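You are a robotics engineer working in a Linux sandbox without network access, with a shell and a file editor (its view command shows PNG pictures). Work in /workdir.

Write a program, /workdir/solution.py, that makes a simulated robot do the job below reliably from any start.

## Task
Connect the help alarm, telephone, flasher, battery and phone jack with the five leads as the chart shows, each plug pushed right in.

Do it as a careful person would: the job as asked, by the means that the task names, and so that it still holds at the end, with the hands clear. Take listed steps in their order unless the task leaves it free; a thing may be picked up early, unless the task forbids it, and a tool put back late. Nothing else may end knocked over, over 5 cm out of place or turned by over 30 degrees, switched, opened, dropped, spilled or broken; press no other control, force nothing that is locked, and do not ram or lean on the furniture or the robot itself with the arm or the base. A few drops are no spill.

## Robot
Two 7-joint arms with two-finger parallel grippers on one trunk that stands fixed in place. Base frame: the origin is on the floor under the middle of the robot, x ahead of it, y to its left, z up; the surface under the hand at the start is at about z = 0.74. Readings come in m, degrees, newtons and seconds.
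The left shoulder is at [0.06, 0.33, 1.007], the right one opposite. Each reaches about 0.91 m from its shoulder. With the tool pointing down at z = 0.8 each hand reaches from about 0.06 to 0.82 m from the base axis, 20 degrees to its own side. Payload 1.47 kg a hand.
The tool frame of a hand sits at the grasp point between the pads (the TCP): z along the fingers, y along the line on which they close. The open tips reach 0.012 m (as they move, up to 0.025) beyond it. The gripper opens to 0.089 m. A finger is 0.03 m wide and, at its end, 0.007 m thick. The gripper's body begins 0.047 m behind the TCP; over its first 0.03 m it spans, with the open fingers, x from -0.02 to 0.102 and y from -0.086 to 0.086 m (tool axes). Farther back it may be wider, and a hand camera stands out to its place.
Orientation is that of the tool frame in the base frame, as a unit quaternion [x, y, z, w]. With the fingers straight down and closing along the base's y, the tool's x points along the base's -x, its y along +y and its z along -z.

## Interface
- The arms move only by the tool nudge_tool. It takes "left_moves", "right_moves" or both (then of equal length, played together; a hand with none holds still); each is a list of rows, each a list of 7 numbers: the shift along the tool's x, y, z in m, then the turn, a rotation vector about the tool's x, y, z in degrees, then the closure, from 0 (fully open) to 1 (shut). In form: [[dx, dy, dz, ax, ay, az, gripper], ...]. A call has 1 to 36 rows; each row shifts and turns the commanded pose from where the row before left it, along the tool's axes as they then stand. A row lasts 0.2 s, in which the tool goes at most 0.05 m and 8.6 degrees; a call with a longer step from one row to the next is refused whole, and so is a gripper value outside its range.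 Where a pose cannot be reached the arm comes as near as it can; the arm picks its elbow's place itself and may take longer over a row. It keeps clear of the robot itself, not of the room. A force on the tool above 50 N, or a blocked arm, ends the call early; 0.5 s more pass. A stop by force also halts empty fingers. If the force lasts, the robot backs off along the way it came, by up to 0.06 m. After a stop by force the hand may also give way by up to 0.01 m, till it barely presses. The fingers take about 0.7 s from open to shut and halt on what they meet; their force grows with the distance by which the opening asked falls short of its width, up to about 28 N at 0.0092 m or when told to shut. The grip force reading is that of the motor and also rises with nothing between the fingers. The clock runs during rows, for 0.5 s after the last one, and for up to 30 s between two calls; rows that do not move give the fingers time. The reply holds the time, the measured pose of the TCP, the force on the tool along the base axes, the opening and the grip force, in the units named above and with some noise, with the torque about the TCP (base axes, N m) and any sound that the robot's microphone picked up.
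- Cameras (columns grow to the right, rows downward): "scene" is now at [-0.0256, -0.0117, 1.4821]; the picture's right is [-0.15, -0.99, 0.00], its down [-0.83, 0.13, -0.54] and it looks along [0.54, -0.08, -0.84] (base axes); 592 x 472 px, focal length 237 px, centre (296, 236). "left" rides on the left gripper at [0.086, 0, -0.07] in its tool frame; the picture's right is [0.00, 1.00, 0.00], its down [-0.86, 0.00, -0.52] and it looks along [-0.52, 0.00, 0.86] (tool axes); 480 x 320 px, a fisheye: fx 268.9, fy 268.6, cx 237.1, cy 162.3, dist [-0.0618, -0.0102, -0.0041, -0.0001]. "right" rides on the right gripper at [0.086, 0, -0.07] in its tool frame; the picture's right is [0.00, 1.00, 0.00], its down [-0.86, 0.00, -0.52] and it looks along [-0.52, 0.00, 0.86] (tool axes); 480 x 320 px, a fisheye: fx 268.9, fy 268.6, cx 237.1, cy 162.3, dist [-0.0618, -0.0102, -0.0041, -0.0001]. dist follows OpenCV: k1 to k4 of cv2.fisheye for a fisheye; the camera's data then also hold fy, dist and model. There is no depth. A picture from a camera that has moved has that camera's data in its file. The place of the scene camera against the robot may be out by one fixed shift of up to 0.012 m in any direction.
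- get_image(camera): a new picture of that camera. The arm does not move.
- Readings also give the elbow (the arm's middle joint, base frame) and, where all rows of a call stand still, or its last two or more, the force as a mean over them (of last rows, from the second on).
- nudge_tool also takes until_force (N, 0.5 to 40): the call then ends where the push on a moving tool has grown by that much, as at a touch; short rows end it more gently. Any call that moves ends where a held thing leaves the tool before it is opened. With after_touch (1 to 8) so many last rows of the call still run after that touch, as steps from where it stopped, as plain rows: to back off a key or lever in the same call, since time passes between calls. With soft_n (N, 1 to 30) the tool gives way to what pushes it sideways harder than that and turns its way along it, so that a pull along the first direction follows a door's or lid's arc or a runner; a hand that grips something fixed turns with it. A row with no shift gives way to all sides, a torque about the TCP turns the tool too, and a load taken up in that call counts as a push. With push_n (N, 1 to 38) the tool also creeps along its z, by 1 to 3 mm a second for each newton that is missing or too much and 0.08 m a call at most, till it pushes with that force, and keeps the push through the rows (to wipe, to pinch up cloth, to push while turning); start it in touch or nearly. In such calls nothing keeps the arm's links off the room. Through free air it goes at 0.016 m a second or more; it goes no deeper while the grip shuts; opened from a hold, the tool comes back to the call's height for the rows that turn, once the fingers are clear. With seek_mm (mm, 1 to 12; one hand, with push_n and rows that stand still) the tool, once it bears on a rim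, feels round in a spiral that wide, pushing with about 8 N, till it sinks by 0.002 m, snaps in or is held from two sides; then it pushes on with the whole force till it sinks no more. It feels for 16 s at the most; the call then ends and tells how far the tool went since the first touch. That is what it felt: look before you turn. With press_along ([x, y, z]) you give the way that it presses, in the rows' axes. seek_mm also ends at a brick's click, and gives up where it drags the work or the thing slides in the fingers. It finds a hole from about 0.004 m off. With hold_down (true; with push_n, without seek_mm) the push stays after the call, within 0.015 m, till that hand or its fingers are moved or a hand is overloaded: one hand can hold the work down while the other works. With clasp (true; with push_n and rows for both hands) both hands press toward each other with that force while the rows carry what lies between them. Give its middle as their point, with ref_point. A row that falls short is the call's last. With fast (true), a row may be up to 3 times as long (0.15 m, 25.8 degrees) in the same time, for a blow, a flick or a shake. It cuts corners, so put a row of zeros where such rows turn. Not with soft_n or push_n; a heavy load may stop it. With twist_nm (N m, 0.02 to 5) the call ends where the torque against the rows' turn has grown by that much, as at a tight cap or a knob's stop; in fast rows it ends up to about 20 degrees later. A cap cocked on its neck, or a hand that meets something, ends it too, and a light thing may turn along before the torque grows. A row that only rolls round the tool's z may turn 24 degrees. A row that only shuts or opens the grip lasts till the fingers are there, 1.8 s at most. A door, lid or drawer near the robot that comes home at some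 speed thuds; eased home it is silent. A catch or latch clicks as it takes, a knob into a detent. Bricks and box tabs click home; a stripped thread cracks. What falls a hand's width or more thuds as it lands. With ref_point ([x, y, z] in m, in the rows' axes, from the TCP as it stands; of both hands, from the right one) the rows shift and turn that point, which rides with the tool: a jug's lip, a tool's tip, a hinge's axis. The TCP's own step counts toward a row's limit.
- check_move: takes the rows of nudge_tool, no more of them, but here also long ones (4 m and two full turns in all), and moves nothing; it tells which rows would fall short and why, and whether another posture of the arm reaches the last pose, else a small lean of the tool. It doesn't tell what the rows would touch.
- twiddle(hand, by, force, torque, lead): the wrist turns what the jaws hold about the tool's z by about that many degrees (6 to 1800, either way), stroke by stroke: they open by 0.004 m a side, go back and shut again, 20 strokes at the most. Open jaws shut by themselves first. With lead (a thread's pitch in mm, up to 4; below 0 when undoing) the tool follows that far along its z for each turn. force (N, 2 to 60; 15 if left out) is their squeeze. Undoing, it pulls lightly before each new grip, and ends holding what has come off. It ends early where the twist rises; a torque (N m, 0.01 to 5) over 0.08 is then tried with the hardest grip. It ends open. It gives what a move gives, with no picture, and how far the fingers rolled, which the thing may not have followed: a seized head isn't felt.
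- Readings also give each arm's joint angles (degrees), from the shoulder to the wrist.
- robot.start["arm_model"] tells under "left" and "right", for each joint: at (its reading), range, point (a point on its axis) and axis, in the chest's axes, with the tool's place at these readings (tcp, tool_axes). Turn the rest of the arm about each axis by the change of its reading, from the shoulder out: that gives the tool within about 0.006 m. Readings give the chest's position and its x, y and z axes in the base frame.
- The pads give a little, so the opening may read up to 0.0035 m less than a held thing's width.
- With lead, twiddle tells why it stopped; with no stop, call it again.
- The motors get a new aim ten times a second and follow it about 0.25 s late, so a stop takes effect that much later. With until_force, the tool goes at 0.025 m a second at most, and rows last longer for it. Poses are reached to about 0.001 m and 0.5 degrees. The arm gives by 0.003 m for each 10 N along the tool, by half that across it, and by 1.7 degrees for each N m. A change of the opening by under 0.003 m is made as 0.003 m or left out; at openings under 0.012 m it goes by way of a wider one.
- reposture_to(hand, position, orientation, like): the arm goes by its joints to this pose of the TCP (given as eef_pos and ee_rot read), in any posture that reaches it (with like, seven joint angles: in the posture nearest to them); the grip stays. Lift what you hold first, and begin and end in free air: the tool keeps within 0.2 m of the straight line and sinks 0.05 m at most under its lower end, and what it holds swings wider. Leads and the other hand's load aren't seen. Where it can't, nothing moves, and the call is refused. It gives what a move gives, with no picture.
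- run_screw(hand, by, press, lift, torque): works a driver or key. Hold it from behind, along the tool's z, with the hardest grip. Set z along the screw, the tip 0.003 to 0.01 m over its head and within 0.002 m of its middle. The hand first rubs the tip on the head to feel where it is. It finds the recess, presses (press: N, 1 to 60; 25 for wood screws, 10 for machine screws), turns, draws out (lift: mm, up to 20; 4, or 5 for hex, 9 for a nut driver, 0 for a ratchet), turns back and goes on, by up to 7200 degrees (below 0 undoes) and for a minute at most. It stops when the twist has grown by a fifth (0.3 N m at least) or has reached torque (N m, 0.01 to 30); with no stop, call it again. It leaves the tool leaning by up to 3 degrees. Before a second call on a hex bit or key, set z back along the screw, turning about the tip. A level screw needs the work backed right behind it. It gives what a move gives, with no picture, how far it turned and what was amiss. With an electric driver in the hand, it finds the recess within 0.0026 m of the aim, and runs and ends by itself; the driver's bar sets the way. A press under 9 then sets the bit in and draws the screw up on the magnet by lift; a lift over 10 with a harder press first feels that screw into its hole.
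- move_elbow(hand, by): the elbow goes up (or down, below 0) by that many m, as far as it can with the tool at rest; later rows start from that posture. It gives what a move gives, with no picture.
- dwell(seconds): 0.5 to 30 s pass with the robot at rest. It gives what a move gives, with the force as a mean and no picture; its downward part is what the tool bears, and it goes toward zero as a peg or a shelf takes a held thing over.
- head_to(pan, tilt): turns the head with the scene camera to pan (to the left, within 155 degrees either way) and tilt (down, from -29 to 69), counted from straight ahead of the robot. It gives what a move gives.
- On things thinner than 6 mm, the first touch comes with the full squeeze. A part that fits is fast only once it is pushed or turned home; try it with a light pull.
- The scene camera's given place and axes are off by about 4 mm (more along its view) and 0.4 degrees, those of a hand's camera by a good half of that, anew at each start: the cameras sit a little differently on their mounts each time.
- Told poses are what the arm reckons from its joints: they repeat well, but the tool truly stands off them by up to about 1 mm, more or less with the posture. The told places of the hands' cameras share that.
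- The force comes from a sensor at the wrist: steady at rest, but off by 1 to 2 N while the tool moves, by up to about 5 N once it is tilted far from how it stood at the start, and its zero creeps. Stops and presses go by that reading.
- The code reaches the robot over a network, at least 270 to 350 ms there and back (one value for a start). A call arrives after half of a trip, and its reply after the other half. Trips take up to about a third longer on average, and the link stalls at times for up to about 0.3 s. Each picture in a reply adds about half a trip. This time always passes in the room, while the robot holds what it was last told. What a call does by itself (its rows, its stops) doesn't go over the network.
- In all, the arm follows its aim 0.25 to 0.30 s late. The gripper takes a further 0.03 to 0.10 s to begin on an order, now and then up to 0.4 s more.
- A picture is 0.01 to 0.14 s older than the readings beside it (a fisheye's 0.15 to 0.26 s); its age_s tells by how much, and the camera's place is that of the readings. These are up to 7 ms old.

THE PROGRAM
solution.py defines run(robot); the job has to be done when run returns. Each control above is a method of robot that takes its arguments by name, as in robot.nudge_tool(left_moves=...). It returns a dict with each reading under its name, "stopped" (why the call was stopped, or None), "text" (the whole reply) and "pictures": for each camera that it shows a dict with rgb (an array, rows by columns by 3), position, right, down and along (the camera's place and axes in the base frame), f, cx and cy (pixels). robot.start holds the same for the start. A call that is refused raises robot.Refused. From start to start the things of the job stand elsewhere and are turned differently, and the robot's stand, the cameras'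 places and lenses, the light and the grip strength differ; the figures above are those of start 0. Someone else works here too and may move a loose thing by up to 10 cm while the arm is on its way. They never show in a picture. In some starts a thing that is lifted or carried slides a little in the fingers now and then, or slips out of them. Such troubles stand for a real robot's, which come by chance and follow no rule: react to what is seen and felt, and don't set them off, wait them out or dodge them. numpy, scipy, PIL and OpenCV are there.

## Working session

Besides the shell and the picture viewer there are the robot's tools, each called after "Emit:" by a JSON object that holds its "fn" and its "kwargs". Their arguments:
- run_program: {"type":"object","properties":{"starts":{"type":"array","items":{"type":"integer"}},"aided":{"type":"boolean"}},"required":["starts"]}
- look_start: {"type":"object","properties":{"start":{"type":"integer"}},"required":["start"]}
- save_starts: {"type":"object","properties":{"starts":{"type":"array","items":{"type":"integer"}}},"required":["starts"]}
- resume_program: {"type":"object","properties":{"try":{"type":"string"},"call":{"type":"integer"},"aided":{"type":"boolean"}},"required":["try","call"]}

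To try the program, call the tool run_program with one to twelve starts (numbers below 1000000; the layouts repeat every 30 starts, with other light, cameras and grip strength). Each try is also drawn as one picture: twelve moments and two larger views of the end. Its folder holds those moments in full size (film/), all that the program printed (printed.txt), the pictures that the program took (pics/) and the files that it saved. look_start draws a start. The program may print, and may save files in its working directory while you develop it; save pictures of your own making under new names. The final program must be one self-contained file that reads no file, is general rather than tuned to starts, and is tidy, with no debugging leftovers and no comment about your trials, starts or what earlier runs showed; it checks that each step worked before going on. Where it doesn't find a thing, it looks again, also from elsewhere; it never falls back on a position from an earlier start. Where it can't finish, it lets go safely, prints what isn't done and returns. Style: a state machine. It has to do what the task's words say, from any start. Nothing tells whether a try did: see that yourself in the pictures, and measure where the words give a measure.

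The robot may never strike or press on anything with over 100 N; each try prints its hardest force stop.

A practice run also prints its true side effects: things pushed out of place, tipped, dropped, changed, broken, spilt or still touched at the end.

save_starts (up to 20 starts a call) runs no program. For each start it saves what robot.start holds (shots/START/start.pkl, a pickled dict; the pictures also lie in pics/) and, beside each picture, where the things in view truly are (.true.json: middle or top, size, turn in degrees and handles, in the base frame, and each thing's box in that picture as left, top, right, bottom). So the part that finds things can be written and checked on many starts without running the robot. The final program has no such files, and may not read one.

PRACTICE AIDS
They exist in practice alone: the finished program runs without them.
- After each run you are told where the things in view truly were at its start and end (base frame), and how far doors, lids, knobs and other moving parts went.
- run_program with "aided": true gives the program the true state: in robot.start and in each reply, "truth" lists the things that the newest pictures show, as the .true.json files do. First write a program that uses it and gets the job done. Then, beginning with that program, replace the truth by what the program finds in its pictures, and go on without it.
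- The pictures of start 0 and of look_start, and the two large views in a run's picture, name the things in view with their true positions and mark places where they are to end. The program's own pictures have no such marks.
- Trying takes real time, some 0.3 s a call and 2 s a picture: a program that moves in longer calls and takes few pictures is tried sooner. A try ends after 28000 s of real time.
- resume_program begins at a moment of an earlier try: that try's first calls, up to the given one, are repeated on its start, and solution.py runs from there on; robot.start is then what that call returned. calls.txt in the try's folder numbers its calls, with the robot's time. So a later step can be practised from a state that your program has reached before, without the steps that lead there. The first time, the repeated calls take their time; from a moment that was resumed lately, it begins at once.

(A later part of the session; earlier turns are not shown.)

Emit:
{"fn": "run_program", "kwargs": {"starts": [48,50,52,53,54,55,59,100,97], "aided": true}}

```text
start 48: the program ran to its end; ended at 1435 s after 638 calls; force stops 0; side effects: none; picture: runs/022_start48/film.png
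truly, at the start (base frame, m): grey lead middle [0.363, 0.215, 0.744]; grey plug middle [0.495, 0.229, 0.746], turned -106.0 degrees; grey plug middle [0.467, 0.133, 0.746], turned -106.0 degrees; blue lead middle [0.42, 0.416, 0.743]; blue plug middle [0.552, 0.414, 0.746], turned -113.0 degrees; blue plug middle [0.513, 0.322, 0.746], turned -113.0 degrees; yellow lead middle [0.291, -0.211, 0.742]; yellow plug middle [0.424, -0.21, 0.746], turned -111.0 degrees; yellow plug middle [0.388, -0.302, 0.746], turned -111.0 degrees; red lead middle [0.42, 0.153, 0.743]; red plug middle [0.546, 0.118, 0.746], turned -128.0 degrees; red plug middle [0.484, 0.04, 0.746], turned -128.0 degrees; black lead middle [0.315, -0.029, 0.742]; black plug middle [0.416, 0.055, 0.746], turned -73.0 degrees; black plug middle [0.445, -0.041, 0.746], turned -73.0 degrees; big button telephone middle [0.686, 0.287, 0.795], turned -100.0 degrees
truly, at the end (base frame, m): grey lead middle [0.529, 0.26, 0.768]; grey plug middle [0.619, 0.429, 0.776], turned -94.0 degrees; grey plug middle [0.587, 0.157, 0.776], turned -97.0 degrees; blue lead middle [0.476, 0.221, 0.756]; blue plug middle [0.601, 0.302, 0.776], turned -99.0 degrees; blue plug middle [0.581, 0.106, 0.776], turned -98.0 degrees; yellow lead middle [0.471, -0.102, 0.759]; yellow plug middle [0.574, 0.054, 0.776], turned -97.0 degrees; yellow plug middle [0.553, -0.259, 0.776], turned -96.0 degrees; red lead middle [0.503, 0.032, 0.759]; red plug middle [0.565, 0.004, 0.775], turned -101.0 degrees; red plug middle [0.582, -0.093, 0.776], turned -98.0 degrees; black lead middle [0.469, -0.172, 0.757]; black plug middle [0.575, -0.149, 0.776], turned -98.0 degrees; black plug middle [0.545, -0.314, 0.776], turned -97.0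 degrees; big button telephone middle [0.686, 0.287, 0.795], turned -100.0 degrees
101 BACK_OFF: the grey plug did not find its socket
367 BACK_OFF: the grey plug did not find its socket
433 CARRY: the right hand did not get where it was sent (stopped in row 6 
home 10 calls 639 real 4185

start 50: the program ran to its end; ended at 1457 s after 600 calls; force stops 0; side effects: none; picture: runs/022_start50/film.png
truly, at the start (base frame, m): grey lead middle [0.355, 0.119, 0.743]; grey plug middle [0.475, 0.176, 0.746], turned -87.0 degrees; grey plug middle [0.481, 0.076, 0.746], turned -88.0 degrees; blue lead middle [0.266, 0.195, 0.743]; blue plug middle [0.39, 0.259, 0.746], turned -83.0 degrees; blue plug middle [0.386, 0.147, 0.747], turned -85.0 degrees; yellow lead middle [0.357, -0.267, 0.743]; yellow plug middle [0.49, -0.274, 0.746], turned -114.0 degrees; yellow plug middle [0.448, -0.364, 0.746], turned -113.0 degrees; red lead middle [0.362, -0.06, 0.743]; red plug middle [0.457, 0.029, 0.746], turned -69.0 degrees; red plug middle [0.492, -0.064, 0.746], turned -69.0 degrees; black lead middle [0.333, -0.23, 0.744]; black plug middle [0.405, -0.131, 0.746], turned -57.0 degrees; black plug middle [0.464, -0.2, 0.747], turned -65.0 degrees; big button telephone middle [0.613, 0.234, 0.795], turned -84.0 degrees
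truly, at the end (base frame, m): grey lead middle [0.42, 0.208, 0.76]; grey plug middle [0.511, 0.368, 0.776], turned -83.0 degrees; grey plug middle [0.527, 0.081, 0.776], turned -78.0 degrees; blue lead middle [0.418, 0.115, 0.756]; blue plug middle [0.527, 0.224, 0.776], turned -83.0 degrees; blue plug middle [0.538, 0.03, 0.776], turned -78.0 degrees; yellow lead middle [0.471, -0.184, 0.756]; yellow plug middle [0.551, -0.021, 0.776], turned -76.0 degrees; yellow plug middle [0.587, -0.319, 0.776], turned -84.0 degrees; red lead middle [0.445, -0.142, 0.757]; red plug middle [0.56, -0.072, 0.776], turned -77.0 degrees; red plug middle [0.564, -0.169, 0.776], turned -82.0 degrees; black lead middle [0.465, -0.313, 0.757]; black plug middle [0.572, -0.225, 0.776], turned -81.0 degrees; black plug middle [0.591, -0.375, 0.776], turned -84.0 degrees; big button telephone middle [0.613, 0.234, 0.795], turned -84.0 degrees
371 SURVEY: reposture_to was refused: it found no way there; nothing moved
428 HOVER: the grey plug is out of reach
440 HOVER: the grey plug is out of reach
home 10 calls 601 real 3682

start 52: the program ran to its end; ended at 1036 s after 459 calls; force stops 0; side effects: none; picture: runs/022_start52/film.png
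truly, at the start (base frame, m): grey lead middle [0.334, 0.244, 0.743]; grey plug middle [0.466, 0.235, 0.746], turned -116.0 degrees; grey plug middle [0.422, 0.145, 0.746], turned -116.0 degrees; blue lead middle [0.41, 0.419, 0.743]; blue plug middle [0.539, 0.448, 0.746], turned -99.0 degrees; blue plug middle [0.523, 0.35, 0.746], turned -99.0 degrees; yellow lead middle [0.343, -0.275, 0.743]; yellow plug middle [0.464, -0.22, 0.746], turned -88.0 degrees; yellow plug middle [0.468, -0.32, 0.746], turned -88.0 degrees; red lead middle [0.338, 0.014, 0.743]; red plug middle [0.444, 0.091, 0.746], turned -76.0 degrees; red plug middle [0.468, -0.006, 0.746], turned -76.0 degrees; black lead middle [0.37, -0.117, 0.743]; black plug middle [0.482, -0.05, 0.746], turned -82.0 degrees; black plug middle [0.497, -0.149, 0.746], turned -82.0 degrees; backup power pack middle [0.632, -0.157, 0.784], turned -93.0 degrees
truly, at the end (base frame, m): grey lead middle [0.47, 0.263, 0.756]; grey plug middle [0.57, 0.407, 0.776], turned -92.0 degrees; grey plug middle [0.57, 0.121, 0.776], turned -87.0 degrees; blue lead middle [0.453, 0.165, 0.756]; blue plug middle [0.564, 0.263, 0.776], turned -93.0 degrees; blue plug middle [0.573, 0.069, 0.776], turned -87.0 degrees; yellow lead middle [0.458, -0.135, 0.761]; yellow plug middle [0.577, 0.017, 0.776], turned -85.0 degrees; yellow plug middle [0.534, -0.284, 0.776], turned -94.0 degrees; red lead middle [0.441, -0.077, 0.757]; red plug middle [0.578, -0.035, 0.776], turned -86.0 degrees; red plug middle [0.54, -0.124, 0.776], turned -93.0 degrees; black lead middle [0.441, -0.207, 0.76]; black plug middle [0.537, -0.18, 0.776], turned -94.0 degrees; black plug middle [0.529, -0.34, 0.776], turned -94.0 degrees; big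 button telephone middle [0.65, 0.258, 0.795], turned -93.0 degrees
389 SURVEY: reposture_to was refused: it found no way there; nothing moved
home 10 calls 460 real 2684

start 53: the program ran to its end; ended at 1760 s after 705 calls; force stops 0; side effects: none; picture: runs/022_start53/film.png
truly, at the start (base frame, m): grey lead middle [0.317, 0.114, 0.744]; grey plug middle [0.438, 0.17, 0.746], turned -87.0 degrees; grey plug middle [0.442, 0.07, 0.746], turned -88.0 degrees; blue lead middle [0.319, 0.289, 0.743]; blue plug middle [0.445, 0.33, 0.746], turned -94.0 degrees; blue plug middle [0.438, 0.23, 0.746], turned -94.0 degrees; yellow lead middle [0.344, -0.444, 0.743]; yellow plug middle [0.418, -0.334, 0.746], turned -56.0 degrees; yellow plug middle [0.474, -0.416, 0.746], turned -56.0 degrees; red lead middle [0.346, 0.036, 0.743]; red plug middle [0.456, 0.106, 0.746], turned -80.0 degrees; red plug middle [0.474, 0.008, 0.746], turned -80.0 degrees; black lead middle [0.268, -0.143, 0.743]; black plug middle [0.397, -0.125, 0.746], turned -104.0 degrees; black plug middle [0.372, -0.222, 0.746], turned -104.0 degrees; backup power pack middle [0.586, -0.233, 0.784], turned -87.0 degrees
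truly, at the end (base frame, m): grey lead middle [0.388, 0.127, 0.754]; grey plug middle [0.439, 0.251, 0.751], turned -112.0 degrees; grey plug middle [0.52, 0.047, 0.776], turned -93.0 degrees; blue lead middle [0.41, 0.094, 0.757]; blue plug middle [0.538, 0.171, 0.776], turned -91.0 degrees; blue plug middle [0.517, -0.004, 0.776], turned -94.0 degrees; yellow lead middle [0.407, -0.201, 0.757]; yellow plug middle [0.514, -0.056, 0.776], turned -93.0 degrees; yellow plug middle [0.493, -0.361, 0.776], turned -95.0 degrees; red lead middle [0.437, -0.082, 0.762]; red plug middle [0.508, -0.107, 0.776], turned -96.0 degrees; red plug middle [0.491, -0.209, 0.776], turned -88.0 degrees; black lead middle [0.374, -0.34, 0.756]; black plug middle [0.494, -0.266, 0.776], turned -87.0 degrees; black plug middle [0.487, -0.417, 0.776], turned -94.0 degrees; backup power pack middle [0.586, -0.233, 0.784], turned -87.0 degrees
43 SURVEY: reposture_to was refused: it found no way there; nothing moved
194 LAND: something lies beside the black plug
216 LAND: something lies beside the black plug
516 PICK: the fingers do not hold the grey plug alone (0.0195 m)
536 PICK: the fingers do not hold the grey plug alone (0.0195 m)
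556 PICK: the fingers do not hold the grey plug alone (0.0192 m)
577 PICK: the fingers do not hold the grey plug alone (0.0195 m)
597 PICK: the fingers do not hold the grey plug alone (0.0195 m)
617 PICK: the fingers do not hold the grey plug alone (0.0195 m)
638 PICK: the fingers do not hold the grey plug alone (0.0195 m)
658 PICK: the fingers do not hold the grey plug alone (0.0195 m)
677 PICK: the fingers do not hold the grey plug alone (0.0195 m)
697 PICK: the fingers do not hold the grey plug alone (0.0192 m)
706 not done: the grey lead is not in LINE of the phone jack
home 9 calls 706 real 4110

start 54: the program ran to its end; ended at 1125 s after 486 calls; force stops 0; side effects: none; picture: runs/022_start54/film.png
truly, at the start (base frame, m): grey lead middle [0.358, 0.031, 0.743]; grey plug middle [0.485, 0.071, 0.746], turned -95.0 degrees; grey plug middle [0.475, -0.029, 0.746], turned -91.0 degrees; blue lead middle [0.355, 0.232, 0.743]; blue plug middle [0.485, 0.209, 0.746], turned -122.0 degrees; blue plug middle [0.432, 0.125, 0.746], turned -122.0 degrees; yellow lead middle [0.331, -0.301, 0.742]; yellow plug middle [0.463, -0.315, 0.746], turned -118.0 degrees; yellow plug middle [0.416, -0.403, 0.746], turned -118.0 degrees; red lead middle [0.368, -0.074, 0.743]; red plug middle [0.466, 0.012, 0.746], turned -69.0 degrees; red plug middle [0.498, -0.081, 0.746], turned -72.0 degrees; black lead middle [0.345, -0.133, 0.745]; black plug middle [0.47, -0.143, 0.747], turned -117.0 degrees; black plug middle [0.436, -0.232, 0.746], turned -120.0 degrees; help alarm unit middle [0.642, -0.031, 0.785], turned -93.0 degrees
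truly, at the end (base frame, m): grey lead middle [0.473, 0.198, 0.758]; grey plug middle [0.578, 0.34, 0.776], turned -88.0 degrees; grey plug middle [0.571, 0.052, 0.776], turned -94.0 degrees; blue lead middle [0.47, 0.11, 0.756]; blue plug middle [0.602, 0.186, 0.776], turned -91.0 degrees; blue plug middle [0.568, 0.0, 0.776], turned -93.0 degrees; yellow lead middle [0.479, -0.206, 0.761]; yellow plug middle [0.565, -0.053, 0.776], turned -93.0 degrees; yellow plug middle [0.589, -0.352, 0.776], turned -90.0 degrees; red lead middle [0.458, -0.161, 0.755]; red plug middle [0.56, -0.104, 0.776], turned -93.0 degrees; red plug middle [0.591, -0.198, 0.776], turned -93.0 degrees; black lead middle [0.471, -0.324, 0.756]; black plug middle [0.588, -0.254, 0.776], turned -93.0 degrees; black plug middle [0.588, -0.408, 0.776], turned -89.0 degrees; backup power pack middle [0.682, -0.231, 0.784], turned -93.0 degrees
home 10 calls 487 real 2819

start 55: the program ran to its end; ended at 1049 s after 436 calls; force stops 0; side effects: none; picture: runs/022_start55/film.png
truly, at the start (base frame, m): grey lead middle [0.368, 0.122, 0.745]; grey plug middle [0.485, 0.179, 0.746], turned -88.0 degrees; grey plug middle [0.496, 0.076, 0.746], turned -91.0 degrees; blue lead middle [0.314, 0.23, 0.737]; blue plug middle [0.439, 0.265, 0.746], turned -96.0 degrees; blue plug middle [0.431, 0.167, 0.746], turned -94.0 degrees; yellow lead middle [0.335, -0.427, 0.743]; yellow plug middle [0.442, -0.348, 0.746], turned -76.0 degrees; yellow plug middle [0.467, -0.444, 0.746], turned -76.0 degrees; red lead middle [0.413, 0.094, 0.743]; red plug middle [0.549, 0.103, 0.746], turned -108.0 degrees; red plug middle [0.506, 0.011, 0.746], turned -101.0 degrees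; black lead middle [0.374, -0.186, 0.743]; black plug middle [0.505, -0.184, 0.746], turned -112.0 degrees; black plug middle [0.468, -0.277, 0.746], turned -112.0 degrees; big button telephone middle [0.696, 0.15, 0.795], turned -106.0 degrees
truly, at the end (base frame, m): grey lead middle [0.55, 0.15, 0.771]; grey plug middle [0.65, 0.317, 0.776], turned -101.0 degrees; grey plug middle [0.592, 0.04, 0.776], turned -101.0 degrees; blue lead middle [0.484, 0.111, 0.757]; blue plug middle [0.612, 0.173, 0.776], turned -106.0 degrees; blue plug middle [0.582, -0.01, 0.776], turned -102.0 degrees; yellow lead middle [0.454, -0.185, 0.76]; yellow plug middle [0.509, -0.361, 0.776], turned -102.0 degrees; yellow plug middle [0.572, -0.061, 0.776], turned 78.0 degrees; red lead middle [0.49, -0.075, 0.768]; red plug middle [0.559, -0.111, 0.776], turned -104.0 degrees; red plug middle [0.546, -0.206, 0.776], turned -98.0 degrees; black lead middle [0.402, -0.318, 0.756]; black plug middle [0.539, -0.261, 0.776], turned -97.0 degrees; black plug middle [0.495, -0.415, 0.776], turned -102.0 degrees; big button telephone middle [0.696, 0.15, 0.795], turned -106.0 degrees
home 10 calls 437 real 2896

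start 59: the program ran to its end; ended at 1105 s after 499 calls; force stops 0; side effects: none; picture: runs/022_start59/film.png
truly, at the start (base frame, m): grey lead middle [0.329, 0.282, 0.744]; grey plug middle [0.461, 0.3, 0.746], turned -104.0 degrees; grey plug middle [0.434, 0.202, 0.746], turned -105.0 degrees; blue lead middle [0.252, 0.268, 0.742]; blue plug middle [0.344, 0.366, 0.746], turned -68.0 degrees; blue plug middle [0.382, 0.273, 0.746], turned -66.0 degrees; yellow lead middle [0.284, -0.193, 0.742]; yellow plug middle [0.402, -0.164, 0.747], turned -103.0 degrees; yellow plug middle [0.41, -0.254, 0.746], turned -97.0 degrees; red lead middle [0.352, 0.085, 0.743]; red plug middle [0.469, 0.142, 0.746], turned -86.0 degrees; red plug middle [0.475, 0.042, 0.746], turned -87.0 degrees; black lead middle [0.303, -0.095, 0.742]; black plug middle [0.392, 0.001, 0.746], turned -65.0 degrees; black plug middle [0.432, -0.087, 0.746], turned -66.0 degrees; backup power pack middle [0.662, -0.063, 0.784], turned -80.0 degrees
truly, at the end (base frame, m): grey lead middle [0.429, 0.309, 0.759]; grey plug middle [0.502, 0.481, 0.776], turned -84.0 degrees; grey plug middle [0.538, 0.193, 0.776], turned -81.0 degrees; blue lead middle [0.428, 0.24, 0.758]; blue plug middle [0.536, 0.326, 0.776], turned -68.0 degrees; blue plug middle [0.545, 0.142, 0.776], turned -83.0 degrees; yellow lead middle [0.467, -0.07, 0.76]; yellow plug middle [0.553, 0.09, 0.776], turned -81.0 degrees; yellow plug middle [0.578, -0.206, 0.776], turned -84.0 degrees; red lead middle [0.444, -0.018, 0.755]; red plug middle [0.559, 0.039, 0.776], turned -82.0 degrees; red plug middle [0.565, -0.052, 0.776], turned -80.0 degrees; black lead middle [0.462, -0.2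, 0.757]; black plug middle [0.575, -0.108, 0.776], turned -79.0 degrees; black plug middle [0.582, -0.262, 0.776], turned -84.0 degrees; backup power pack middle [0.662, -0.063, 0.784], turned -80.0 degrees
158 BACK_OFF: the black plug did not find its socket
288 SURVEY: reposture_to was refused: it found no way there; nothing moved
home 10 calls 500 real 2992

start 100: the program ran to its end; ended at 1032 s after 451 calls; force stops 0; side effects: none; picture: runs/022_start100/film.png
truly, at the start (base frame, m): grey lead middle [0.373, 0.23, 0.743]; grey plug middle [0.504, 0.231, 0.746], turned -113.0 degrees; grey plug middle [0.469, 0.137, 0.746], turned -112.0 degrees; blue lead middle [0.361, 0.349, 0.744]; blue plug middle [0.475, 0.426, 0.746], turned -71.0 degrees; blue plug middle [0.486, 0.321, 0.746], turned -78.0 degrees; yellow lead middle [0.451, -0.302, 0.743]; yellow plug middle [0.584, -0.296, 0.746], turned -110.0 degrees; yellow plug middle [0.55, -0.39, 0.746], turned -110.0 degrees; red lead middle [0.444, 0.023, 0.743]; red plug middle [0.554, 0.093, 0.746], turned -80.0 degrees; red plug middle [0.571, -0.006, 0.746], turned -80.0 degrees; black lead middle [0.435, -0.153, 0.743]; black plug middle [0.556, -0.102, 0.746], turned -90.0 degrees; black plug middle [0.556, -0.202, 0.746], turned -90.0 degrees
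truly, at the end (base frame, m): grey lead middle [0.492, 0.256, 0.756]; grey plug middle [0.569, 0.408, 0.776], turned -84.0 degrees; grey plug middle [0.617, 0.132, 0.776], turned -83.0 degrees; blue lead middle [0.484, 0.152, 0.757]; blue plug middle [0.574, 0.262, 0.776], turned -81.0 degrees; blue plug middle [0.624, 0.08, 0.776], turned -83.0 degrees; yellow lead middle [0.538, -0.133, 0.762]; yellow plug middle [0.631, 0.029, 0.776], turned -82.0 degrees; yellow plug middle [0.637, -0.281, 0.776], turned -84.0 degrees; red lead middle [0.515, -0.079, 0.755]; red plug middle [0.635, -0.023, 0.776], turned -83.0 degrees; red plug middle [0.633, -0.118, 0.776], turned -92.0 degrees; black lead middle [0.519, -0.257, 0.754]; black plug middle [0.63, -0.174, 0.776], turned -92.0 degrees; black plug middle [0.64, -0.336, 0.775], turned -85.0 degrees; big button telephone middle [0.66, 0.276, 0.795], turned -81.0 degrees
262 LAND: something lies beside the yellow plug
277 LAND: something lies beside the yellow plug
home 10 calls 452 real 2669

start 97: the program ran to its end; ended at 1018 s after 444 calls; force stops 0; side effects: none; picture: runs/022_start97/film.png
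truly, at the start (base frame, m): grey lead middle [0.452, 0.106, 0.744]; grey plug middle [0.553, 0.19, 0.746], turned -72.0 degrees; grey plug middle [0.584, 0.095, 0.746], turned -73.0 degrees; blue lead middle [0.443, 0.352, 0.743]; blue plug middle [0.575, 0.353, 0.746], turned -112.0 degrees; blue plug middle [0.538, 0.26, 0.746], turned -112.0 degrees; yellow lead middle [0.406, -0.158, 0.745]; yellow plug middle [0.537, -0.148, 0.746], turned -107.0 degrees; yellow plug middle [0.511, -0.242, 0.746], turned -106.0 degrees; red lead middle [0.444, 0.036, 0.743]; red plug middle [0.574, 0.04, 0.747], turned -111.0 degrees; red plug middle [0.54, -0.054, 0.746], turned -111.0 degrees; black lead middle [0.392, -0.165, 0.743]; black plug middle [0.504, -0.104, 0.747], turned -83.0 degrees; black plug middle [0.52, -0.196, 0.746], turned -81.0 degrees; backup power pack middle [0.71, -0.195, 0.784], turned -94.0 degrees
truly, at the end (base frame, m): grey lead middle [0.6, 0.196, 0.765]; grey plug middle [0.686, 0.37, 0.776], turned -94.0 degrees; grey plug middle [0.653, 0.09, 0.776], turned -92.0 degrees; blue lead middle [0.549, 0.131, 0.758]; blue plug middle [0.682, 0.211, 0.776], turned -80.0 degrees; blue plug middle [0.651, 0.039, 0.776], turned -93.0 degrees; yellow lead middle [0.544, -0.161, 0.757]; yellow plug middle [0.649, -0.014, 0.776], turned -92.0 degrees; yellow plug middle [0.631, -0.319, 0.776], turned -95.0 degrees; red lead middle [0.564, -0.034, 0.759]; red plug middle [0.644, -0.064, 0.776], turned -95.0 degrees; red plug middle [0.619, -0.16, 0.776], turned -94.0 degrees; black lead middle [0.503, -0.295, 0.757]; black plug middle [0.615, -0.216, 0.776], turned -94.0 degrees; black plug middle [0.624, -0.375, 0.776], turned -95.0 degrees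; backup power pack middle [0.71, -0.195, 0.784], turned -94.0 degrees
122 LAND: the left hand did not get where it was sent (stopped in row 13 (
361 SURVEY: reposture_to was refused: it found no way there; nothing moved
home 10 calls 445 real 2752
```

```bash
cd /workdir && wc -l src/* && cat src/e_job.py
```

```text
  159 src/a_head.py
  463 src/b_vision.py
  304 src/c_arm.py
  157 src/d_geo.py
  718 src/e_job.py
   56 src/z_debug.py
 1857 total


# --------------------------------------------------------------------------- the job

PLAIN_FACE = 2.9        # scores from which a face, a plug, its outline and a socket's hole count as found
PLAIN_PLUG = 0.62
PLAIN_OUTLINE = 0.72
PLAIN_HOLE = 0.45
GUARD = 4.0             # N at which a move near the things is stopped
HOLD_FORCE = 23.0       # N with which a device is held down
TRIES = 12              # setbacks and detours after which a plug is given up

# Where the hands look from: forward and to the side of the row's middle, and the height.
VIEWPOINTS = [(-0.17, 0.19, 0.26), (-0.22, 0.29, 0.26), (-0.12, 0.13, 0.24), (-0.27, 0.16, 0.28)]
# Where the nose is tried (left, up) after it has met the socket's rim so many times.
SEARCH = np.array([(0, 0), (0, 1.5), (0, -1.5), (1.5, 0), (-1.5, 0)]) / 1000


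class State(Enum):
    SURVEY = auto()     # find the devices and the loose plugs, and check the seated ones
    CHOOSE = auto()     # the next plug, its hand and its way
    HOVER = auto()      # look at the plug from close by
    DETOUR = auto()     # it is hemmed in; plan to draw it out first
    LAND = auto()       # bring the open fingers down round it
    PICK = auto()
    CARRY = auto()
    LAY = auto()        # put the plug down at a better place
    ALIGN = auto()      # sight the socket through the fingers
    HOLD = auto()       # the other hand holds the device down
    PUSH = auto()       # one short step into the socket
    BACK_OFF = auto()   # the nose has missed the hole
    REGRIP = auto()     # the plug is stuck part of the way in
    SEAT = auto()       # it has snapped in; push it against its stop
    RELEASE = auto()
    RECOVER = auto()    # after a setback: put down what is held and clear the hands
    FINISH = auto()


@dataclass
class Task:
    """One plug's move: into the socket at one end of its lead, or first to a resting place."""
    colour: str
    end: tuple
    plug: np.ndarray
    seat: np.ndarray
    rest: np.ndarray
    hold: np.ndarray                # the pose that the grip refers to; on a bent cord it is not the plug's
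    grip: Grip
    arm: Arm
    joints: np.ndarray
    cost: float
    landing: Grip = None            # how the fingers come down
    held: bool = False
    raised: float = 0.0             # how much higher than planned the hand took the plug
    mouth: Pose = None              # the hand's pose with the nose at the socket's mouth
    zero: np.ndarray = None         # the force reading before the nose touches
    touch: float = np.inf           # how deep the nose was when it was first felt
    peak: float = 0.0               # the hardest push before the snap
    misses: int = 0
    regrips: int = 0
    helped: bool = False

    @property
    def kind(self):
        return kind_of(self.colour)

    @property
    def device(self):
        return DEVICES[self.end[0]]

    @property
    def loose(self):
        return Loose(self.colour, self.end, self.plug, self.seat)


class Job:
    def __init__(self, robot):
        self.rig = Rig(robot)
        self.row = np.array([0.63, 0.0, 0.0])       # the middle of the devices' fronts; straight ahead at first
        self.faces, self.plugs, self.views = {}, {}, []
        self.pushed = set()                         # the sockets into which a plug has been pushed
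        self.home = set()                           # those in which it is still seen
        self.doubtful = set()                       # those in which it was not heard to snap in
        self.tries = Counter()                      # for each socket, and for each hand and grip used for it
        self.fillers = self.rig.arms                # the arms that may fill the socket in question
        self.laid = None                            # the socket whose plug was last laid ready
        self.task = self.helper = None

    def run(self):
        state = State.SURVEY
        while state is not None:
            try:
                state = getattr(self, state.name.lower())()
            except Setback as setback:
                print(f"{state.name}: {setback}")
                self.count_try()
                hopeless = state is State.RECOVER or self.tries[None] >= TRIES / 2
                state = None if state is State.FINISH else State.FINISH if hopeless else State.RECOVER
        self.report()

    def count_try(self):
        task = self.task
        used = {task.arm, task.grip, task.landing} if task else ()
        self.tries.update([task and task.end] + [(task.end, means) for means in used])

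    def open_ends(self, colour):
        return [end for end in CHART[colour] if end not in self.home]

    def ends_to_do(self, colour):
        return [end for end in self.open_ends(colour) if self.tries[end] < TRIES]

    def taken(self, name):
        return [label for device, label in self.home if device == name]

    def hanging(self, colour):
        """The other leads whose cords hang from sockets."""
        return [other for other in CHART if other != colour and len(self.open_ends(other)) < 2]

    def seat_at(self, end):
        face = self.faces[end[0]]
        return np.array([*spot(face, -BODY / 2, socket_of(end).side)[:2], face[2]])

    # ---- SURVEY

    def survey(self):
        self.task, self.views, lost = None, [], list(DEVICES)
        for viewpoint in VIEWPOINTS:
            fronts, overhead = self.look_round(*viewpoint)
            self.views += fronts + overhead
            for name in DEVICES:
                if name in lost and self.locate_device(name, fronts):
                    lost.remove(name)
                for view in fronts if name not in lost else []:
                    view.hide(device_box(name, self.faces[name]))
            if not lost:
                self.row = self.rig.left.chain.row = self.rig.right.chain.row = row_of(self.faces)
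                self.locate_plugs()
                seen = [len(self.plugs[c]) == len(self.open_ends(c)) for c in CHART if self.ends_to_do(c)]
                if all(seen) or (any(seen) and viewpoint != VIEWPOINTS[0]):
                    break
        if lost:
            raise Setback(f"the {lost[0]} was not found")
        return State.CHOOSE

    def look_round(self, forward, side, height):
        """Both hands look at the devices' fronts and then straight down at the table."""
        poses = {}
        for arm in self.rig.in_turn():
            own = [tool_pose(spot(self.row, forward, arm.side * side, height), self.row[2], pitch) for pitch in (20, 0)]
            arm.rise()
            arm.aim_fingers(FULL_OPENING)
            if not (arm.can_follow(own) and np.linalg.norm(arm.pose.position - own[0].position) < 0.05):
                joints, cost = arm.chain.plan(own)
                if np.isinf(cost):
                    continue
                arm.enter(own[0], joints)
            poses[arm] = own
        views = [], []
        for turn in range(2 if poses else 0):
            self.rig.play({arm: arm.rows([own[turn]]) + [arm.still()] * 3 for arm, own in poses.items()})
            views[turn].extend(arm.look(calibrate=not self.home and turn == 0) for arm in poses)
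        return views

    def locate_device(self, name, views):
        """Fit a device where it last stood, or else search for it; says whether its place is known."""
        def best(finds):
            return max(finds, key=lambda find: find[1], default=(None, 0))

        taken, known = self.taken(name), name in self.faces
        face, score = best(rated_face(view, name, self.faces[name], taken) for view in views if known)
        note("face", name, face, score)
        if score < PLAIN_FACE and known and DEVICES[name].friction == FIXED:
            return True
        if score < PLAIN_FACE:
            found = best(find_face(view, name, taken) for view in views)
            note("face", name, *found)
            if found[1] >= PLAIN_FACE:
                face, score = found
            elif score < 0.85 * PLAIN_FACE:
                return False
        self.faces[name] = face
        return True

    def mask(self, view):
        """A view with the devices and the plugs in them left out."""
        view = copy(view)
        view.seen = view.seen.copy()
        for name, face in self.faces.items():
            view.hide(device_box(name, face, 0.002))
        for end in self.home:
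            view.hide(box(self.seat_at(end), [-BOOT, BODY / 2], [-0.009, 0.009], [0.028, 0.044]))
        return view

    def locate_plugs(self):
        self.home = {end for end in self.pushed if filled(self.views, self.faces[end[0]], socket_of(end)) > 0.3}
        note("gone" if self.home != self.pushed else "face", self.pushed - self.home)
        finds = [(pose, score, colour) for view in map(self.mask, self.views) for colour in CHART
                 if self.open_ends(colour) for pose, score in spot_plugs(view, colour, self.hanging(colour))]
        finds = [find for find in apart(finds) if find[1] >= PLAIN_PLUG]
        note("plugs", finds)
        self.plugs = {colour: [pose for pose, _, own in finds if own == colour][:len(self.open_ends(colour))]
                      for colour in CHART}

    # ---- CHOOSE, DETOUR

    def choose(self):
        lying = self.in_order()
        for loose in lying:
            self.task = self.plan_clearing(loose, [other for other in lying if other is not loose]) \
                or self.plan_plugging(loose)
            if self.task:
                return State.HOVER
            print(f"CHOOSE: no way is seen for the {loose.colour} plug")
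        to_do = [end for colour in CHART for end in self.ends_to_do(colour)]
        self.tries.update(2 * to_do)
        return State.SURVEY if to_do else State.FINISH

    def detour(self):
        loose = self.task.loose
        task = self.plan_relay(loose, self.light_holds(loose), self.resting_places(loose))
        if not task:
            raise Setback(f"the {loose.colour} plug cannot be drawn out")
        self.task = task
        return State.HOVER

    def plan_plugging(self, loose):
        """A move that takes a plug to its socket, or else to a place from which that can be done."""
        firm = self.firm_holds(loose)
        for arms in self.arms_for(loose.end):
            self.fillers = arms
            task = self.plan_move(loose, None, firm) \
                or self.plan_relay(loose, firm + self.light_holds(loose), self.resting_places(loose))
            if task:
                return task
        return None

    def plan_clearing(self, loose, others):
        """A move that first takes away a plug which this one, once seated, would shut in."""
        far, self.fillers = far_end(loose.colour, loose.end), self.rig.arms
        mate = next((other.plug for other in others if other.end == far), self.seat_at(far))
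        for other in others:
            if shadow(loose.seat, other.plug) > 0.5 and self.tries[other.end] < 2:
                moved = [other._replace(plug=rest) for rest in self.resting_places(other)]
                rests = [one.plug for one, harm in zip(moved, hindrance(loose, mate, moved, self.row)) if harm < 0.9]
                note("clearing", loose.end, other.end, len(moved), len(rests))
                return self.plan_relay(other, self.firm_holds(other), rests)
        return None

    def loose_plugs(self, colour):
        """A lead's left plug belongs in its left socket, so that the cord gets no loop."""
        def leftness(pose):
            return local(self.row, pose)[1]

        plugs = sorted(self.plugs[colour], key=leftness)
        first = leftness(plugs[0]) if len(plugs) == 1 else -1.0
        ends = sorted(self.open_ends(colour), key=lambda end: abs(leftness(self.seat_at(end)) - first))
        return [Loose(colour, end, plug, self.seat_at(end)) for plug, end in zip(plugs, ends)]

    def in_order(self):
        """The loose plugs, first the one that hinders the others least; troublesome ones wait."""
        lying = [loose for colour in CHART for loose in self.loose_plugs(colour) if self.tries[loose.end] < TRIES]
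        far_seats = [self.seat_at(far_end(loose.colour, loose.end)) for loose in lying]
        costs = [harm + 0.1 * np.linalg.norm(loose.plug[:2] - loose.seat[:2]) + 3 * (self.tries[loose.end] // 6)
                 + len(self.open_ends(loose.colour)) - len(self.plugs[loose.colour]) - (loose.end == self.laid)
                 for loose, harm in zip(lying, hindrances(lying, far_seats, self.row))]
        note("order", [(lying[k].colour, lying[k].end[0][:3], costs[k]) for k in np.argsort(costs)])
        return [lying[k] for k in np.argsort(costs)]

    def firm_holds(self, loose):
        return [(loose.plug, grip) for grip in sorted(FIRM_GRIPS, key=lambda grip: self.tries[loose.end, grip] // 3)]

    def light_holds(self, loose):
        """The holds on a plug's boot and cord, from the nearest of the views that show most of them."""
        views = sorted(self.views, key=lambda view: np.linalg.norm(view.position - spot(loose.plug)))
        return max((light_holds(view, loose.colour, loose.plug) for view in views), key=len)

    def ways_to_hold(self, helper, end):
        """The routes, each with its first posture, by which a hand can hold down the device of a socket."""
        for route in press_routes(self.faces[end[0]], DEVICES[end[0]], socket_of(end), helper.side):
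            joints, cost = helper.chain.plan(route)
            if np.isfinite(cost):
                yield route, joints

    def arms_for(self, end):
        """The arms that may fill a socket: first the one that leaves the other a way to hold the device."""
        helped = [arm for arm in self.rig.arms if any(self.ways_to_hold(self.rig.other(arm), end))]
        return [helped, self.rig.arms] if len(helped) == 1 and self.tries[end] < 8 else [self.rig.arms]

    def is_clear(self, hold, grip):
        """Whether the hand comes down clear of the devices and of the plugs that stick out of them."""
        fingers = spot(hold, BODY / 2 - SET_BACK + grip.along - FINGER_HALF)
        return clear_of_devices([grasp_pose(hold, grip)], self.faces, margin=0.003) and all(
            (np.abs(local(self.seat_at(end), fingers) + (0.012, 0)) > (0.042, 0.034)).any() for end in self.home)

    def goal_pose(self, end, rest, grip, gap=STAND_OFF):
        return socket_pose(self.faces[end[0]], socket_of(end), grip, gap) if rest is None else grasp_pose(rest, grip)

    def whole_route(self, loose, rest, hold, grip):
        """The hand's way down to a plug and on to its goal, if it keeps off the devices."""
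        if not self.is_clear(hold, grip):
            return None
        start = grasp_pose(hold, grip)
        way = carry_route(start, self.goal_pose(loose.end, rest, grip), self.faces, nose_reach(loose.colour, grip))
        return way and [start, *way, self.goal_pose(loose.end, rest, grip, -0.01)]
< truncated lines 313-417 >
...) \
                    and task.arm.can_follow([grasp_pose(task.hold, grip)]):
                task.landing = grip
                return True
        return False

    def choose_light_hold(self, view):
        """Settle on the part of the boot or the cord that is least hemmed in."""
        task = self.task
        holds = sorted(light_holds(view, task.colour, task.plug), key=lambda hold: clutter(view, task.colour, *hold)
                       - 500 * hold[1].along + 40 * self.tries[task.end, hold[1]])
        note("holds", [(hold[1].along, int(clutter(view, task.colour, *hold))) for hold in holds])
        for hold, grip in holds:
            route = self.whole_route(task.loose, task.rest, hold, grip)
            if route and task.arm.can_follow(route):
                task.hold, task.grip, task.landing = hold, grip, grip
                return
        raise Setback(f"the {task.colour} plug is out of reach")

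    def land(self):
        task, arm = self.task, self.task.arm
        down = grasp_pose(task.hold, task.landing)
        arm.aim_fingers(task.landing.opening)
        arm.go(shifted(down, LOOK_RISE * UP), shifted(down, 0.015 * UP), step=0.005, until_force=GUARD + 1)
        arm.move(down, step=0.0025, until_force=GUARD)
        raised = arm.pose.position[2] - down.position[2]
        note("land", tuple(task.landing), raised)
        if raised > 0.002:
            raise Setback(f"something lies beside the {task.colour} plug")
        if task.landing.opening < task.grip.opening:
            arm.set_fingers(task.grip.opening)
        if task.landing != task.grip:
            way = [grasp_pose(task.hold, grip) for grip in (task.landing._replace(along=0.0), task.grip)]
            arm.go(*(shifted(pose, (raised + 0.0003) * UP) for pose in way), step=0.004, until_force=GUARD + 1)
        return State.PICK

    def pick(self):
        task, arm = self.task, self.task.arm
        centred = task.grip in FIRM_GRIPS and self.centre_fingers()
        task.raised = arm.pose.position[2] - grasp_pose(task.hold, task.grip).position[2]
        arm.set_fingers(0)
        note("grip", arm.opening, task.raised)
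        self.check_grip()
        task.held = True
        if task.rest is None and not centred:
            raise Setback(f"the {task.colour} plug does not lie right in the fingers")
        return State.CARRY

    def centre_fingers(self):
        """Follow the plug with the open fingers; says whether its body is seen to lie right between them."""
        task, arm = self.task, self.task.arm
        for most in (0.040, 0.008, 0.0):
            view = arm.look()
            plug, score = sight_plug(view, task.colour, task.hold)
            forward, left = local(task.hold, plug)
            note("centre", 1000 * local(task.hold, plug), plug[2] - task.hold[2], score, colour_share(view, task.colour, plug))
            if colour_share(view, task.colour, plug) < 0.4:
                raise Setback(f"the {task.colour} plug is not between the fingers")
            error = max(abs(forward - 0.0005), abs(left) / 2) - (0.003 if score >= PLAIN_OUTLINE else 0.008)
            if not 0 < error < most:
                return error <= 0
            aside = shifted(arm.pose, left * leftward(task.hold[2]))
            arm.go(aside, shifted(aside, forward * ahead(task.hold[2])), step=0.004, until_force=GUARD + 1)
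            task.hold[:2] = plug[:2]

    def check_grip(self):
        task, opening = self.task, self.task.arm.opening
        least = task.kind.width - 0.0012 if task.grip in FIRM_GRIPS else 0.0012
        most = 0.0055 if task.grip in CORD_GRIPS else task.kind.width + 0.0012
        if not least < opening < most:
            task.held &= opening > 0.0012
            raise Setback(f"the fingers do not hold the {task.colour} plug alone ({opening:.4f} m)")

    def carry(self):
        """Draw the plug back from under any cord that lies on its nose, then take it to its goal."""
        task, arm = self.task, self.task.arm
        lifted, back = shifted(arm.pose, 0.005 * UP), np.clip(0.022 - task.landing.along, 0.022, 0.040)
        arm.move(lifted, shifted(lifted, -back * ahead(task.hold[2])), until_force=GUARD)
        goal = shifted(self.goal_pose(task.end, task.rest, task.grip), task.raised * UP)
        route = carry_route(arm.pose, goal, self.faces, nose_reach(task.colour, task.grip))
        if route is None:
            raise Setback("there is no way past the devices")
        arm.go(*(route if task.rest is None else route[:-1]), until_force=GUARD)
        self.check_grip()
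        return State.ALIGN if task.rest is None else State.LAY

    def lay(self):
        self.put_down()
        self.count_try()
        self.laid = self.task.end
        return State.SURVEY

    def put_down(self):
        task, arm = self.task, self.task.arm
        down = at_height(arm.pose, grasp_pose(task.hold, task.grip).position[2] + task.raised + 0.001)
        if not arm.move(shifted(down, 0.012 * UP), until_force=GUARD)["stopped"]:
            arm.move(down, step=0.0025, until_force=GUARD - 1)
        self.let_go(0.044)

    def let_go(self, opening):
        """Open the fingers and rise; a cord that clings to them is given slack until it drops off."""
        arm = self.task.arm
        arm.set_fingers(max(opening, arm.opening))
        self.task.held = False
        self.lift_helper()
        for _ in range(6):
            if arm.rise(until_force=GUARD):
                break
            note("! clinging")
            slack = shifted(arm.pose, 0.03 * ahead(self.row[2]))
            if arm.pose.position[2] > TABLE + 0.08:
                arm.set_fingers(0.014)
            if clear_of_devices([slack], self.faces, 0.04):
                arm.move(slack, until_force=GUARD)

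    # ---- ALIGN, HOLD, PUSH, BACK_OFF, REGRIP, SEAT, RELEASE

    def sighting_pose(self, gap=STAND_OFF):
        task = self.task
        left, up = SEARCH[task.misses]
        return shifted(self.goal_pose(task.end, None, task.grip, gap),
                       left * leftward(self.faces[task.end[0]][2]) + (up + task.raised + 0.0004) * UP)

    def align(self):
        task, arm, name = self.task, self.task.arm, self.task.end[0]
        for _ in range(4):
            face, score = sight_socket(arm.look(), name, task.end[1], self.faces[name], self.taken(name))
            note("align", face - self.faces[name], score)
            if score < PLAIN_HOLE:
                raise Setback(f"{task.end[1]} of the {name} is no longer where it was seen")
            self.faces[name] = face
            if np.linalg.norm(self.sighting_pose().position - arm.pose.position) < 0.004:
                break
            arm.go(self.sighting_pose(), until_force=GUARD)
        self.check_grip()
        if task.device.holds and not task.helped:
            return State.HOLD
        task.mouth, task.zero, task.touch, task.peak = self.sighting_pose(task.kind.nose), arm.force, np.inf, 0.0
        arm.go(self.sighting_pose(task.kind.nose + 0.003), step=0.006)
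        self.rig.snapped = False
        return State.PUSH

    def hold(self):
        task, helper = self.task, self.rig.other(self.task.arm)
        task.helped = True
        plugging = task.arm.chain.swept(task.arm.joints, [task.arm.pose, self.sighting_pose(0)])
        ways = ((route, joints) for route, joints in self.ways_to_hold(helper, task.end)
                if keep_apart(plugging, helper.chain.swept(joints, route)))
        for route, joints in islice(ways, 6):
            with suppress(Setback):
                if self.press_down(helper, route, joints):
                    return State.ALIGN
            note("! hold failed")
            self.lift_helper()
        print(f"HOLD: the {helper.name} hand found no hold on the {task.end[0]}")
        return State.ALIGN

    def press_down(self, helper, route, joints):
        """Press straight down on a device and a little towards the plug; says whether the finger tips bear it."""
        helper.enter(route[0], joints)
        self.helper = helper
        helper.aim_fingers(0)
        helper.go(route[1], shifted(route[2], 0.005 * UP), step=0.02)
        zero, zero_torque, wanted = helper.force, helper.torque, HOLD_FORCE * UP + 4 * self.socket_axes()[0]
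        helper.press(-0.008 * UP, step=0.0014)
        for _ in range(6):
            missing = wanted - (helper.force - zero)
            note("hold", helper.force - zero, 1000 * (helper.pose.position - route[2].position), 1000 * helper.strain)
            if np.linalg.norm(missing) < 4 or np.linalg.norm(helper.pose.position - route[2].position) > 0.012:
                break
            if not helper.press(-0.8 * helper.give(missing), step=0.005):
                break
        about_tips = helper.torque - zero_torque - np.cross(helper.pose.axes @ TIP_EDGE, helper.force - zero)
        note("held", 1000 * local(self.faces[self.task.end[0]], route[2].position + route[2].axes @ TIP_EDGE), about_tips)
        return (helper.force - zero)[2] > 0.7 * HOLD_FORCE and np.linalg.norm(about_tips) < 0.4

    def lift_helper(self):
        if self.helper:
            helper, self.helper = self.helper, None
            helper.relax()
            over = shifted(helper.pose, 0.05 * UP)
            helper.move(over, at_height(shifted(over, -0.16 * over.axes[:, 2]), ENTRY), step=0.02)

    def socket_axes(self):
        yaw = self.faces[self.task.end[0]][2]
        return np.array([ahead(yaw), leftward(yaw), UP])

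    def load(self):
        """How hard the plug is pushed in, is pushed to the left by its socket, and bears down."""
        return self.socket_axes() @ (self.task.arm.force - self.task.zero) * (-1, 1, 1)

    def offset(self):
        """How far the nose is past the socket's mouth, to the left of it and over it."""
        return self.socket_axes() @ (self.task.arm.pose.position - self.task.mouth.position)

    def step_in(self):
        """Push a little further and give way sideways; bear down on a device that is not held and might slide."""
        task, (push, side, down), offset = self.task, self.load(), self.offset()
        note("push", *(1000 * offset), push, side, down, self.rig.snapped)
        if offset[0] < 0 and push < 1:
            return task.arm.press(((0.002, 0, 0) - offset) @ self.socket_axes(), step=0.002)
        wanted = push + (11 if offset[0] > task.kind.nose + 0.003 else 6) - task.device.friction
        most = 0 if self.helper or offset[0] < 0.002 or push < 2.5 else 16 if task.kind.keyed else 5
        step = (0.002 if offset[0] < 0.003 or push > 30 else 0.003, 0.0002 * side,
                np.clip(0.00035 * (down - np.clip(wanted, 0, most)), -0.0025, 0.0015))
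        return task.arm.press(step @ self.socket_axes())

    def push(self):
        task, (push, _, down), (depth, _, height) = self.task, self.load(), self.offset()
        if self.rig.snapped:
            return State.SEAT
        task.peak = max(task.peak, push)
        task.touch = min(task.touch, depth if push > 1.5 else np.inf)
        on_rim = push > 13 and depth < task.touch + 0.0012
        if on_rim or (depth > 0.010 and task.peak < 1.5):
            return State.BACK_OFF
        if height < -0.003:
            return State.REGRIP if down > 3 else State.BACK_OFF
        hardest = 32 + 3 * task.regrips if task.regrips or depth < 0.006 else 21 if task.kind.keyed else 26
        if (push < hardest and depth < task.kind.nose + 0.008 and self.step_in()) or self.rig.snapped:
            return State.PUSH
        return State.REGRIP if depth > 0.006 else State.BACK_OFF

    def back_off(self):
        task, (depth, _, _) = self.task, self.offset()
        note("push", *(1000 * self.offset()), *self.load(), False)
        task.arm.relax()
        task.arm.nudge(-(STAND_OFF - task.kind.nose + depth) * self.socket_axes()[0], step=0.006)
        if depth > 0.005 or task.misses + 1 == len(SEARCH):
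            raise Setback(f"the {task.colour} plug did not find its socket")
        task.misses += 1
        return State.ALIGN

    def regrip(self):
        """Let the plug set itself straight in the socket, and take it anew."""
        task, arm, inward = self.task, self.task.arm, self.socket_axes()[0]
        note("push", *(1000 * self.offset()), *self.load(), False)
        arm.relax()
        task.regrips += 1
        if task.regrips == 3:
            return State.RELEASE
        arm.set_fingers(arm.opening + 0.008)
        task.held = False
        back = np.clip(self.offset()[0] - (task.kind.nose - 0.003), 0.001, 0.007)
        arm.move(at_height(shifted(arm.pose, -back * inward), task.mouth.position[2] - 0.002))
        task.mouth, task.zero, task.touch = shifted(arm.pose, -(task.kind.nose - 0.003) * inward), arm.force, 0.0
        arm.set_fingers(0)
        self.check_grip()
        task.held = True
        return State.PUSH

    def seat(self):
        start = depth = self.offset()[0]
        while self.step_in() and depth + 0.0007 < self.offset()[0] < start + 0.0035:
            depth = self.offset()[0]
            if self.load()[0] > self.task.peak + 4:
                break
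        note("push", *(1000 * self.offset()), *self.load(), True)
        self.task.arm.relax()
        return State.RELEASE

    def release(self):
        task = self.task
        self.pushed.add(task.end)
        self.home.add(task.end)
        self.doubtful = self.doubtful - {task.end} if self.rig.snapped else self.doubtful | {task.end}
        self.let_go(0.026)
        print(f"the {task.colour} plug is in {task.end[1]} of the {task.end[0]}")
        return State.SURVEY

    # ---- RECOVER, FINISH

    def recover(self):
        task = self.task
        self.lift_helper()
        if not task:
            for arm in self.rig.in_turn():
                arm.retire()
        elif task.held:
            self.carry_back()
            self.put_down()
        elif task.arm.pose.position[2] < TABLE + 0.08:
            self.let_go(min(0.031, task.arm.opening + 0.014))
        return State.SURVEY

    def carry_back(self):
        """Take the held plug over a bare place, or else over where it lay."""
        task = self.task
        for rest in [*self.resting_places(task.loose)[:60], task.hold]:
            goal = grasp_pose(rest, task.grip)
            route = carry_route(task.arm.pose, goal, self.faces, nose_reach(task.colour, task.grip))
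            if route and task.arm.can_follow(route):
                task.arm.move(*route[:-1], until_force=GUARD + 1)
                return

    def finish(self):
        for arm in self.rig.arms:
            arm.rise()

    def report(self):
        for colour, ends in CHART.items():
            for end in ends:
                if end not in self.home:
                    print(f"not done: the {colour} lead is not in {end[1]} of the {end[0]}")
                elif end in self.doubtful:
                    print(f"in doubt: the {colour} plug did not snap into {end[1]} of the {end[0]}")


def run(robot):
    Job(robot).run()
```

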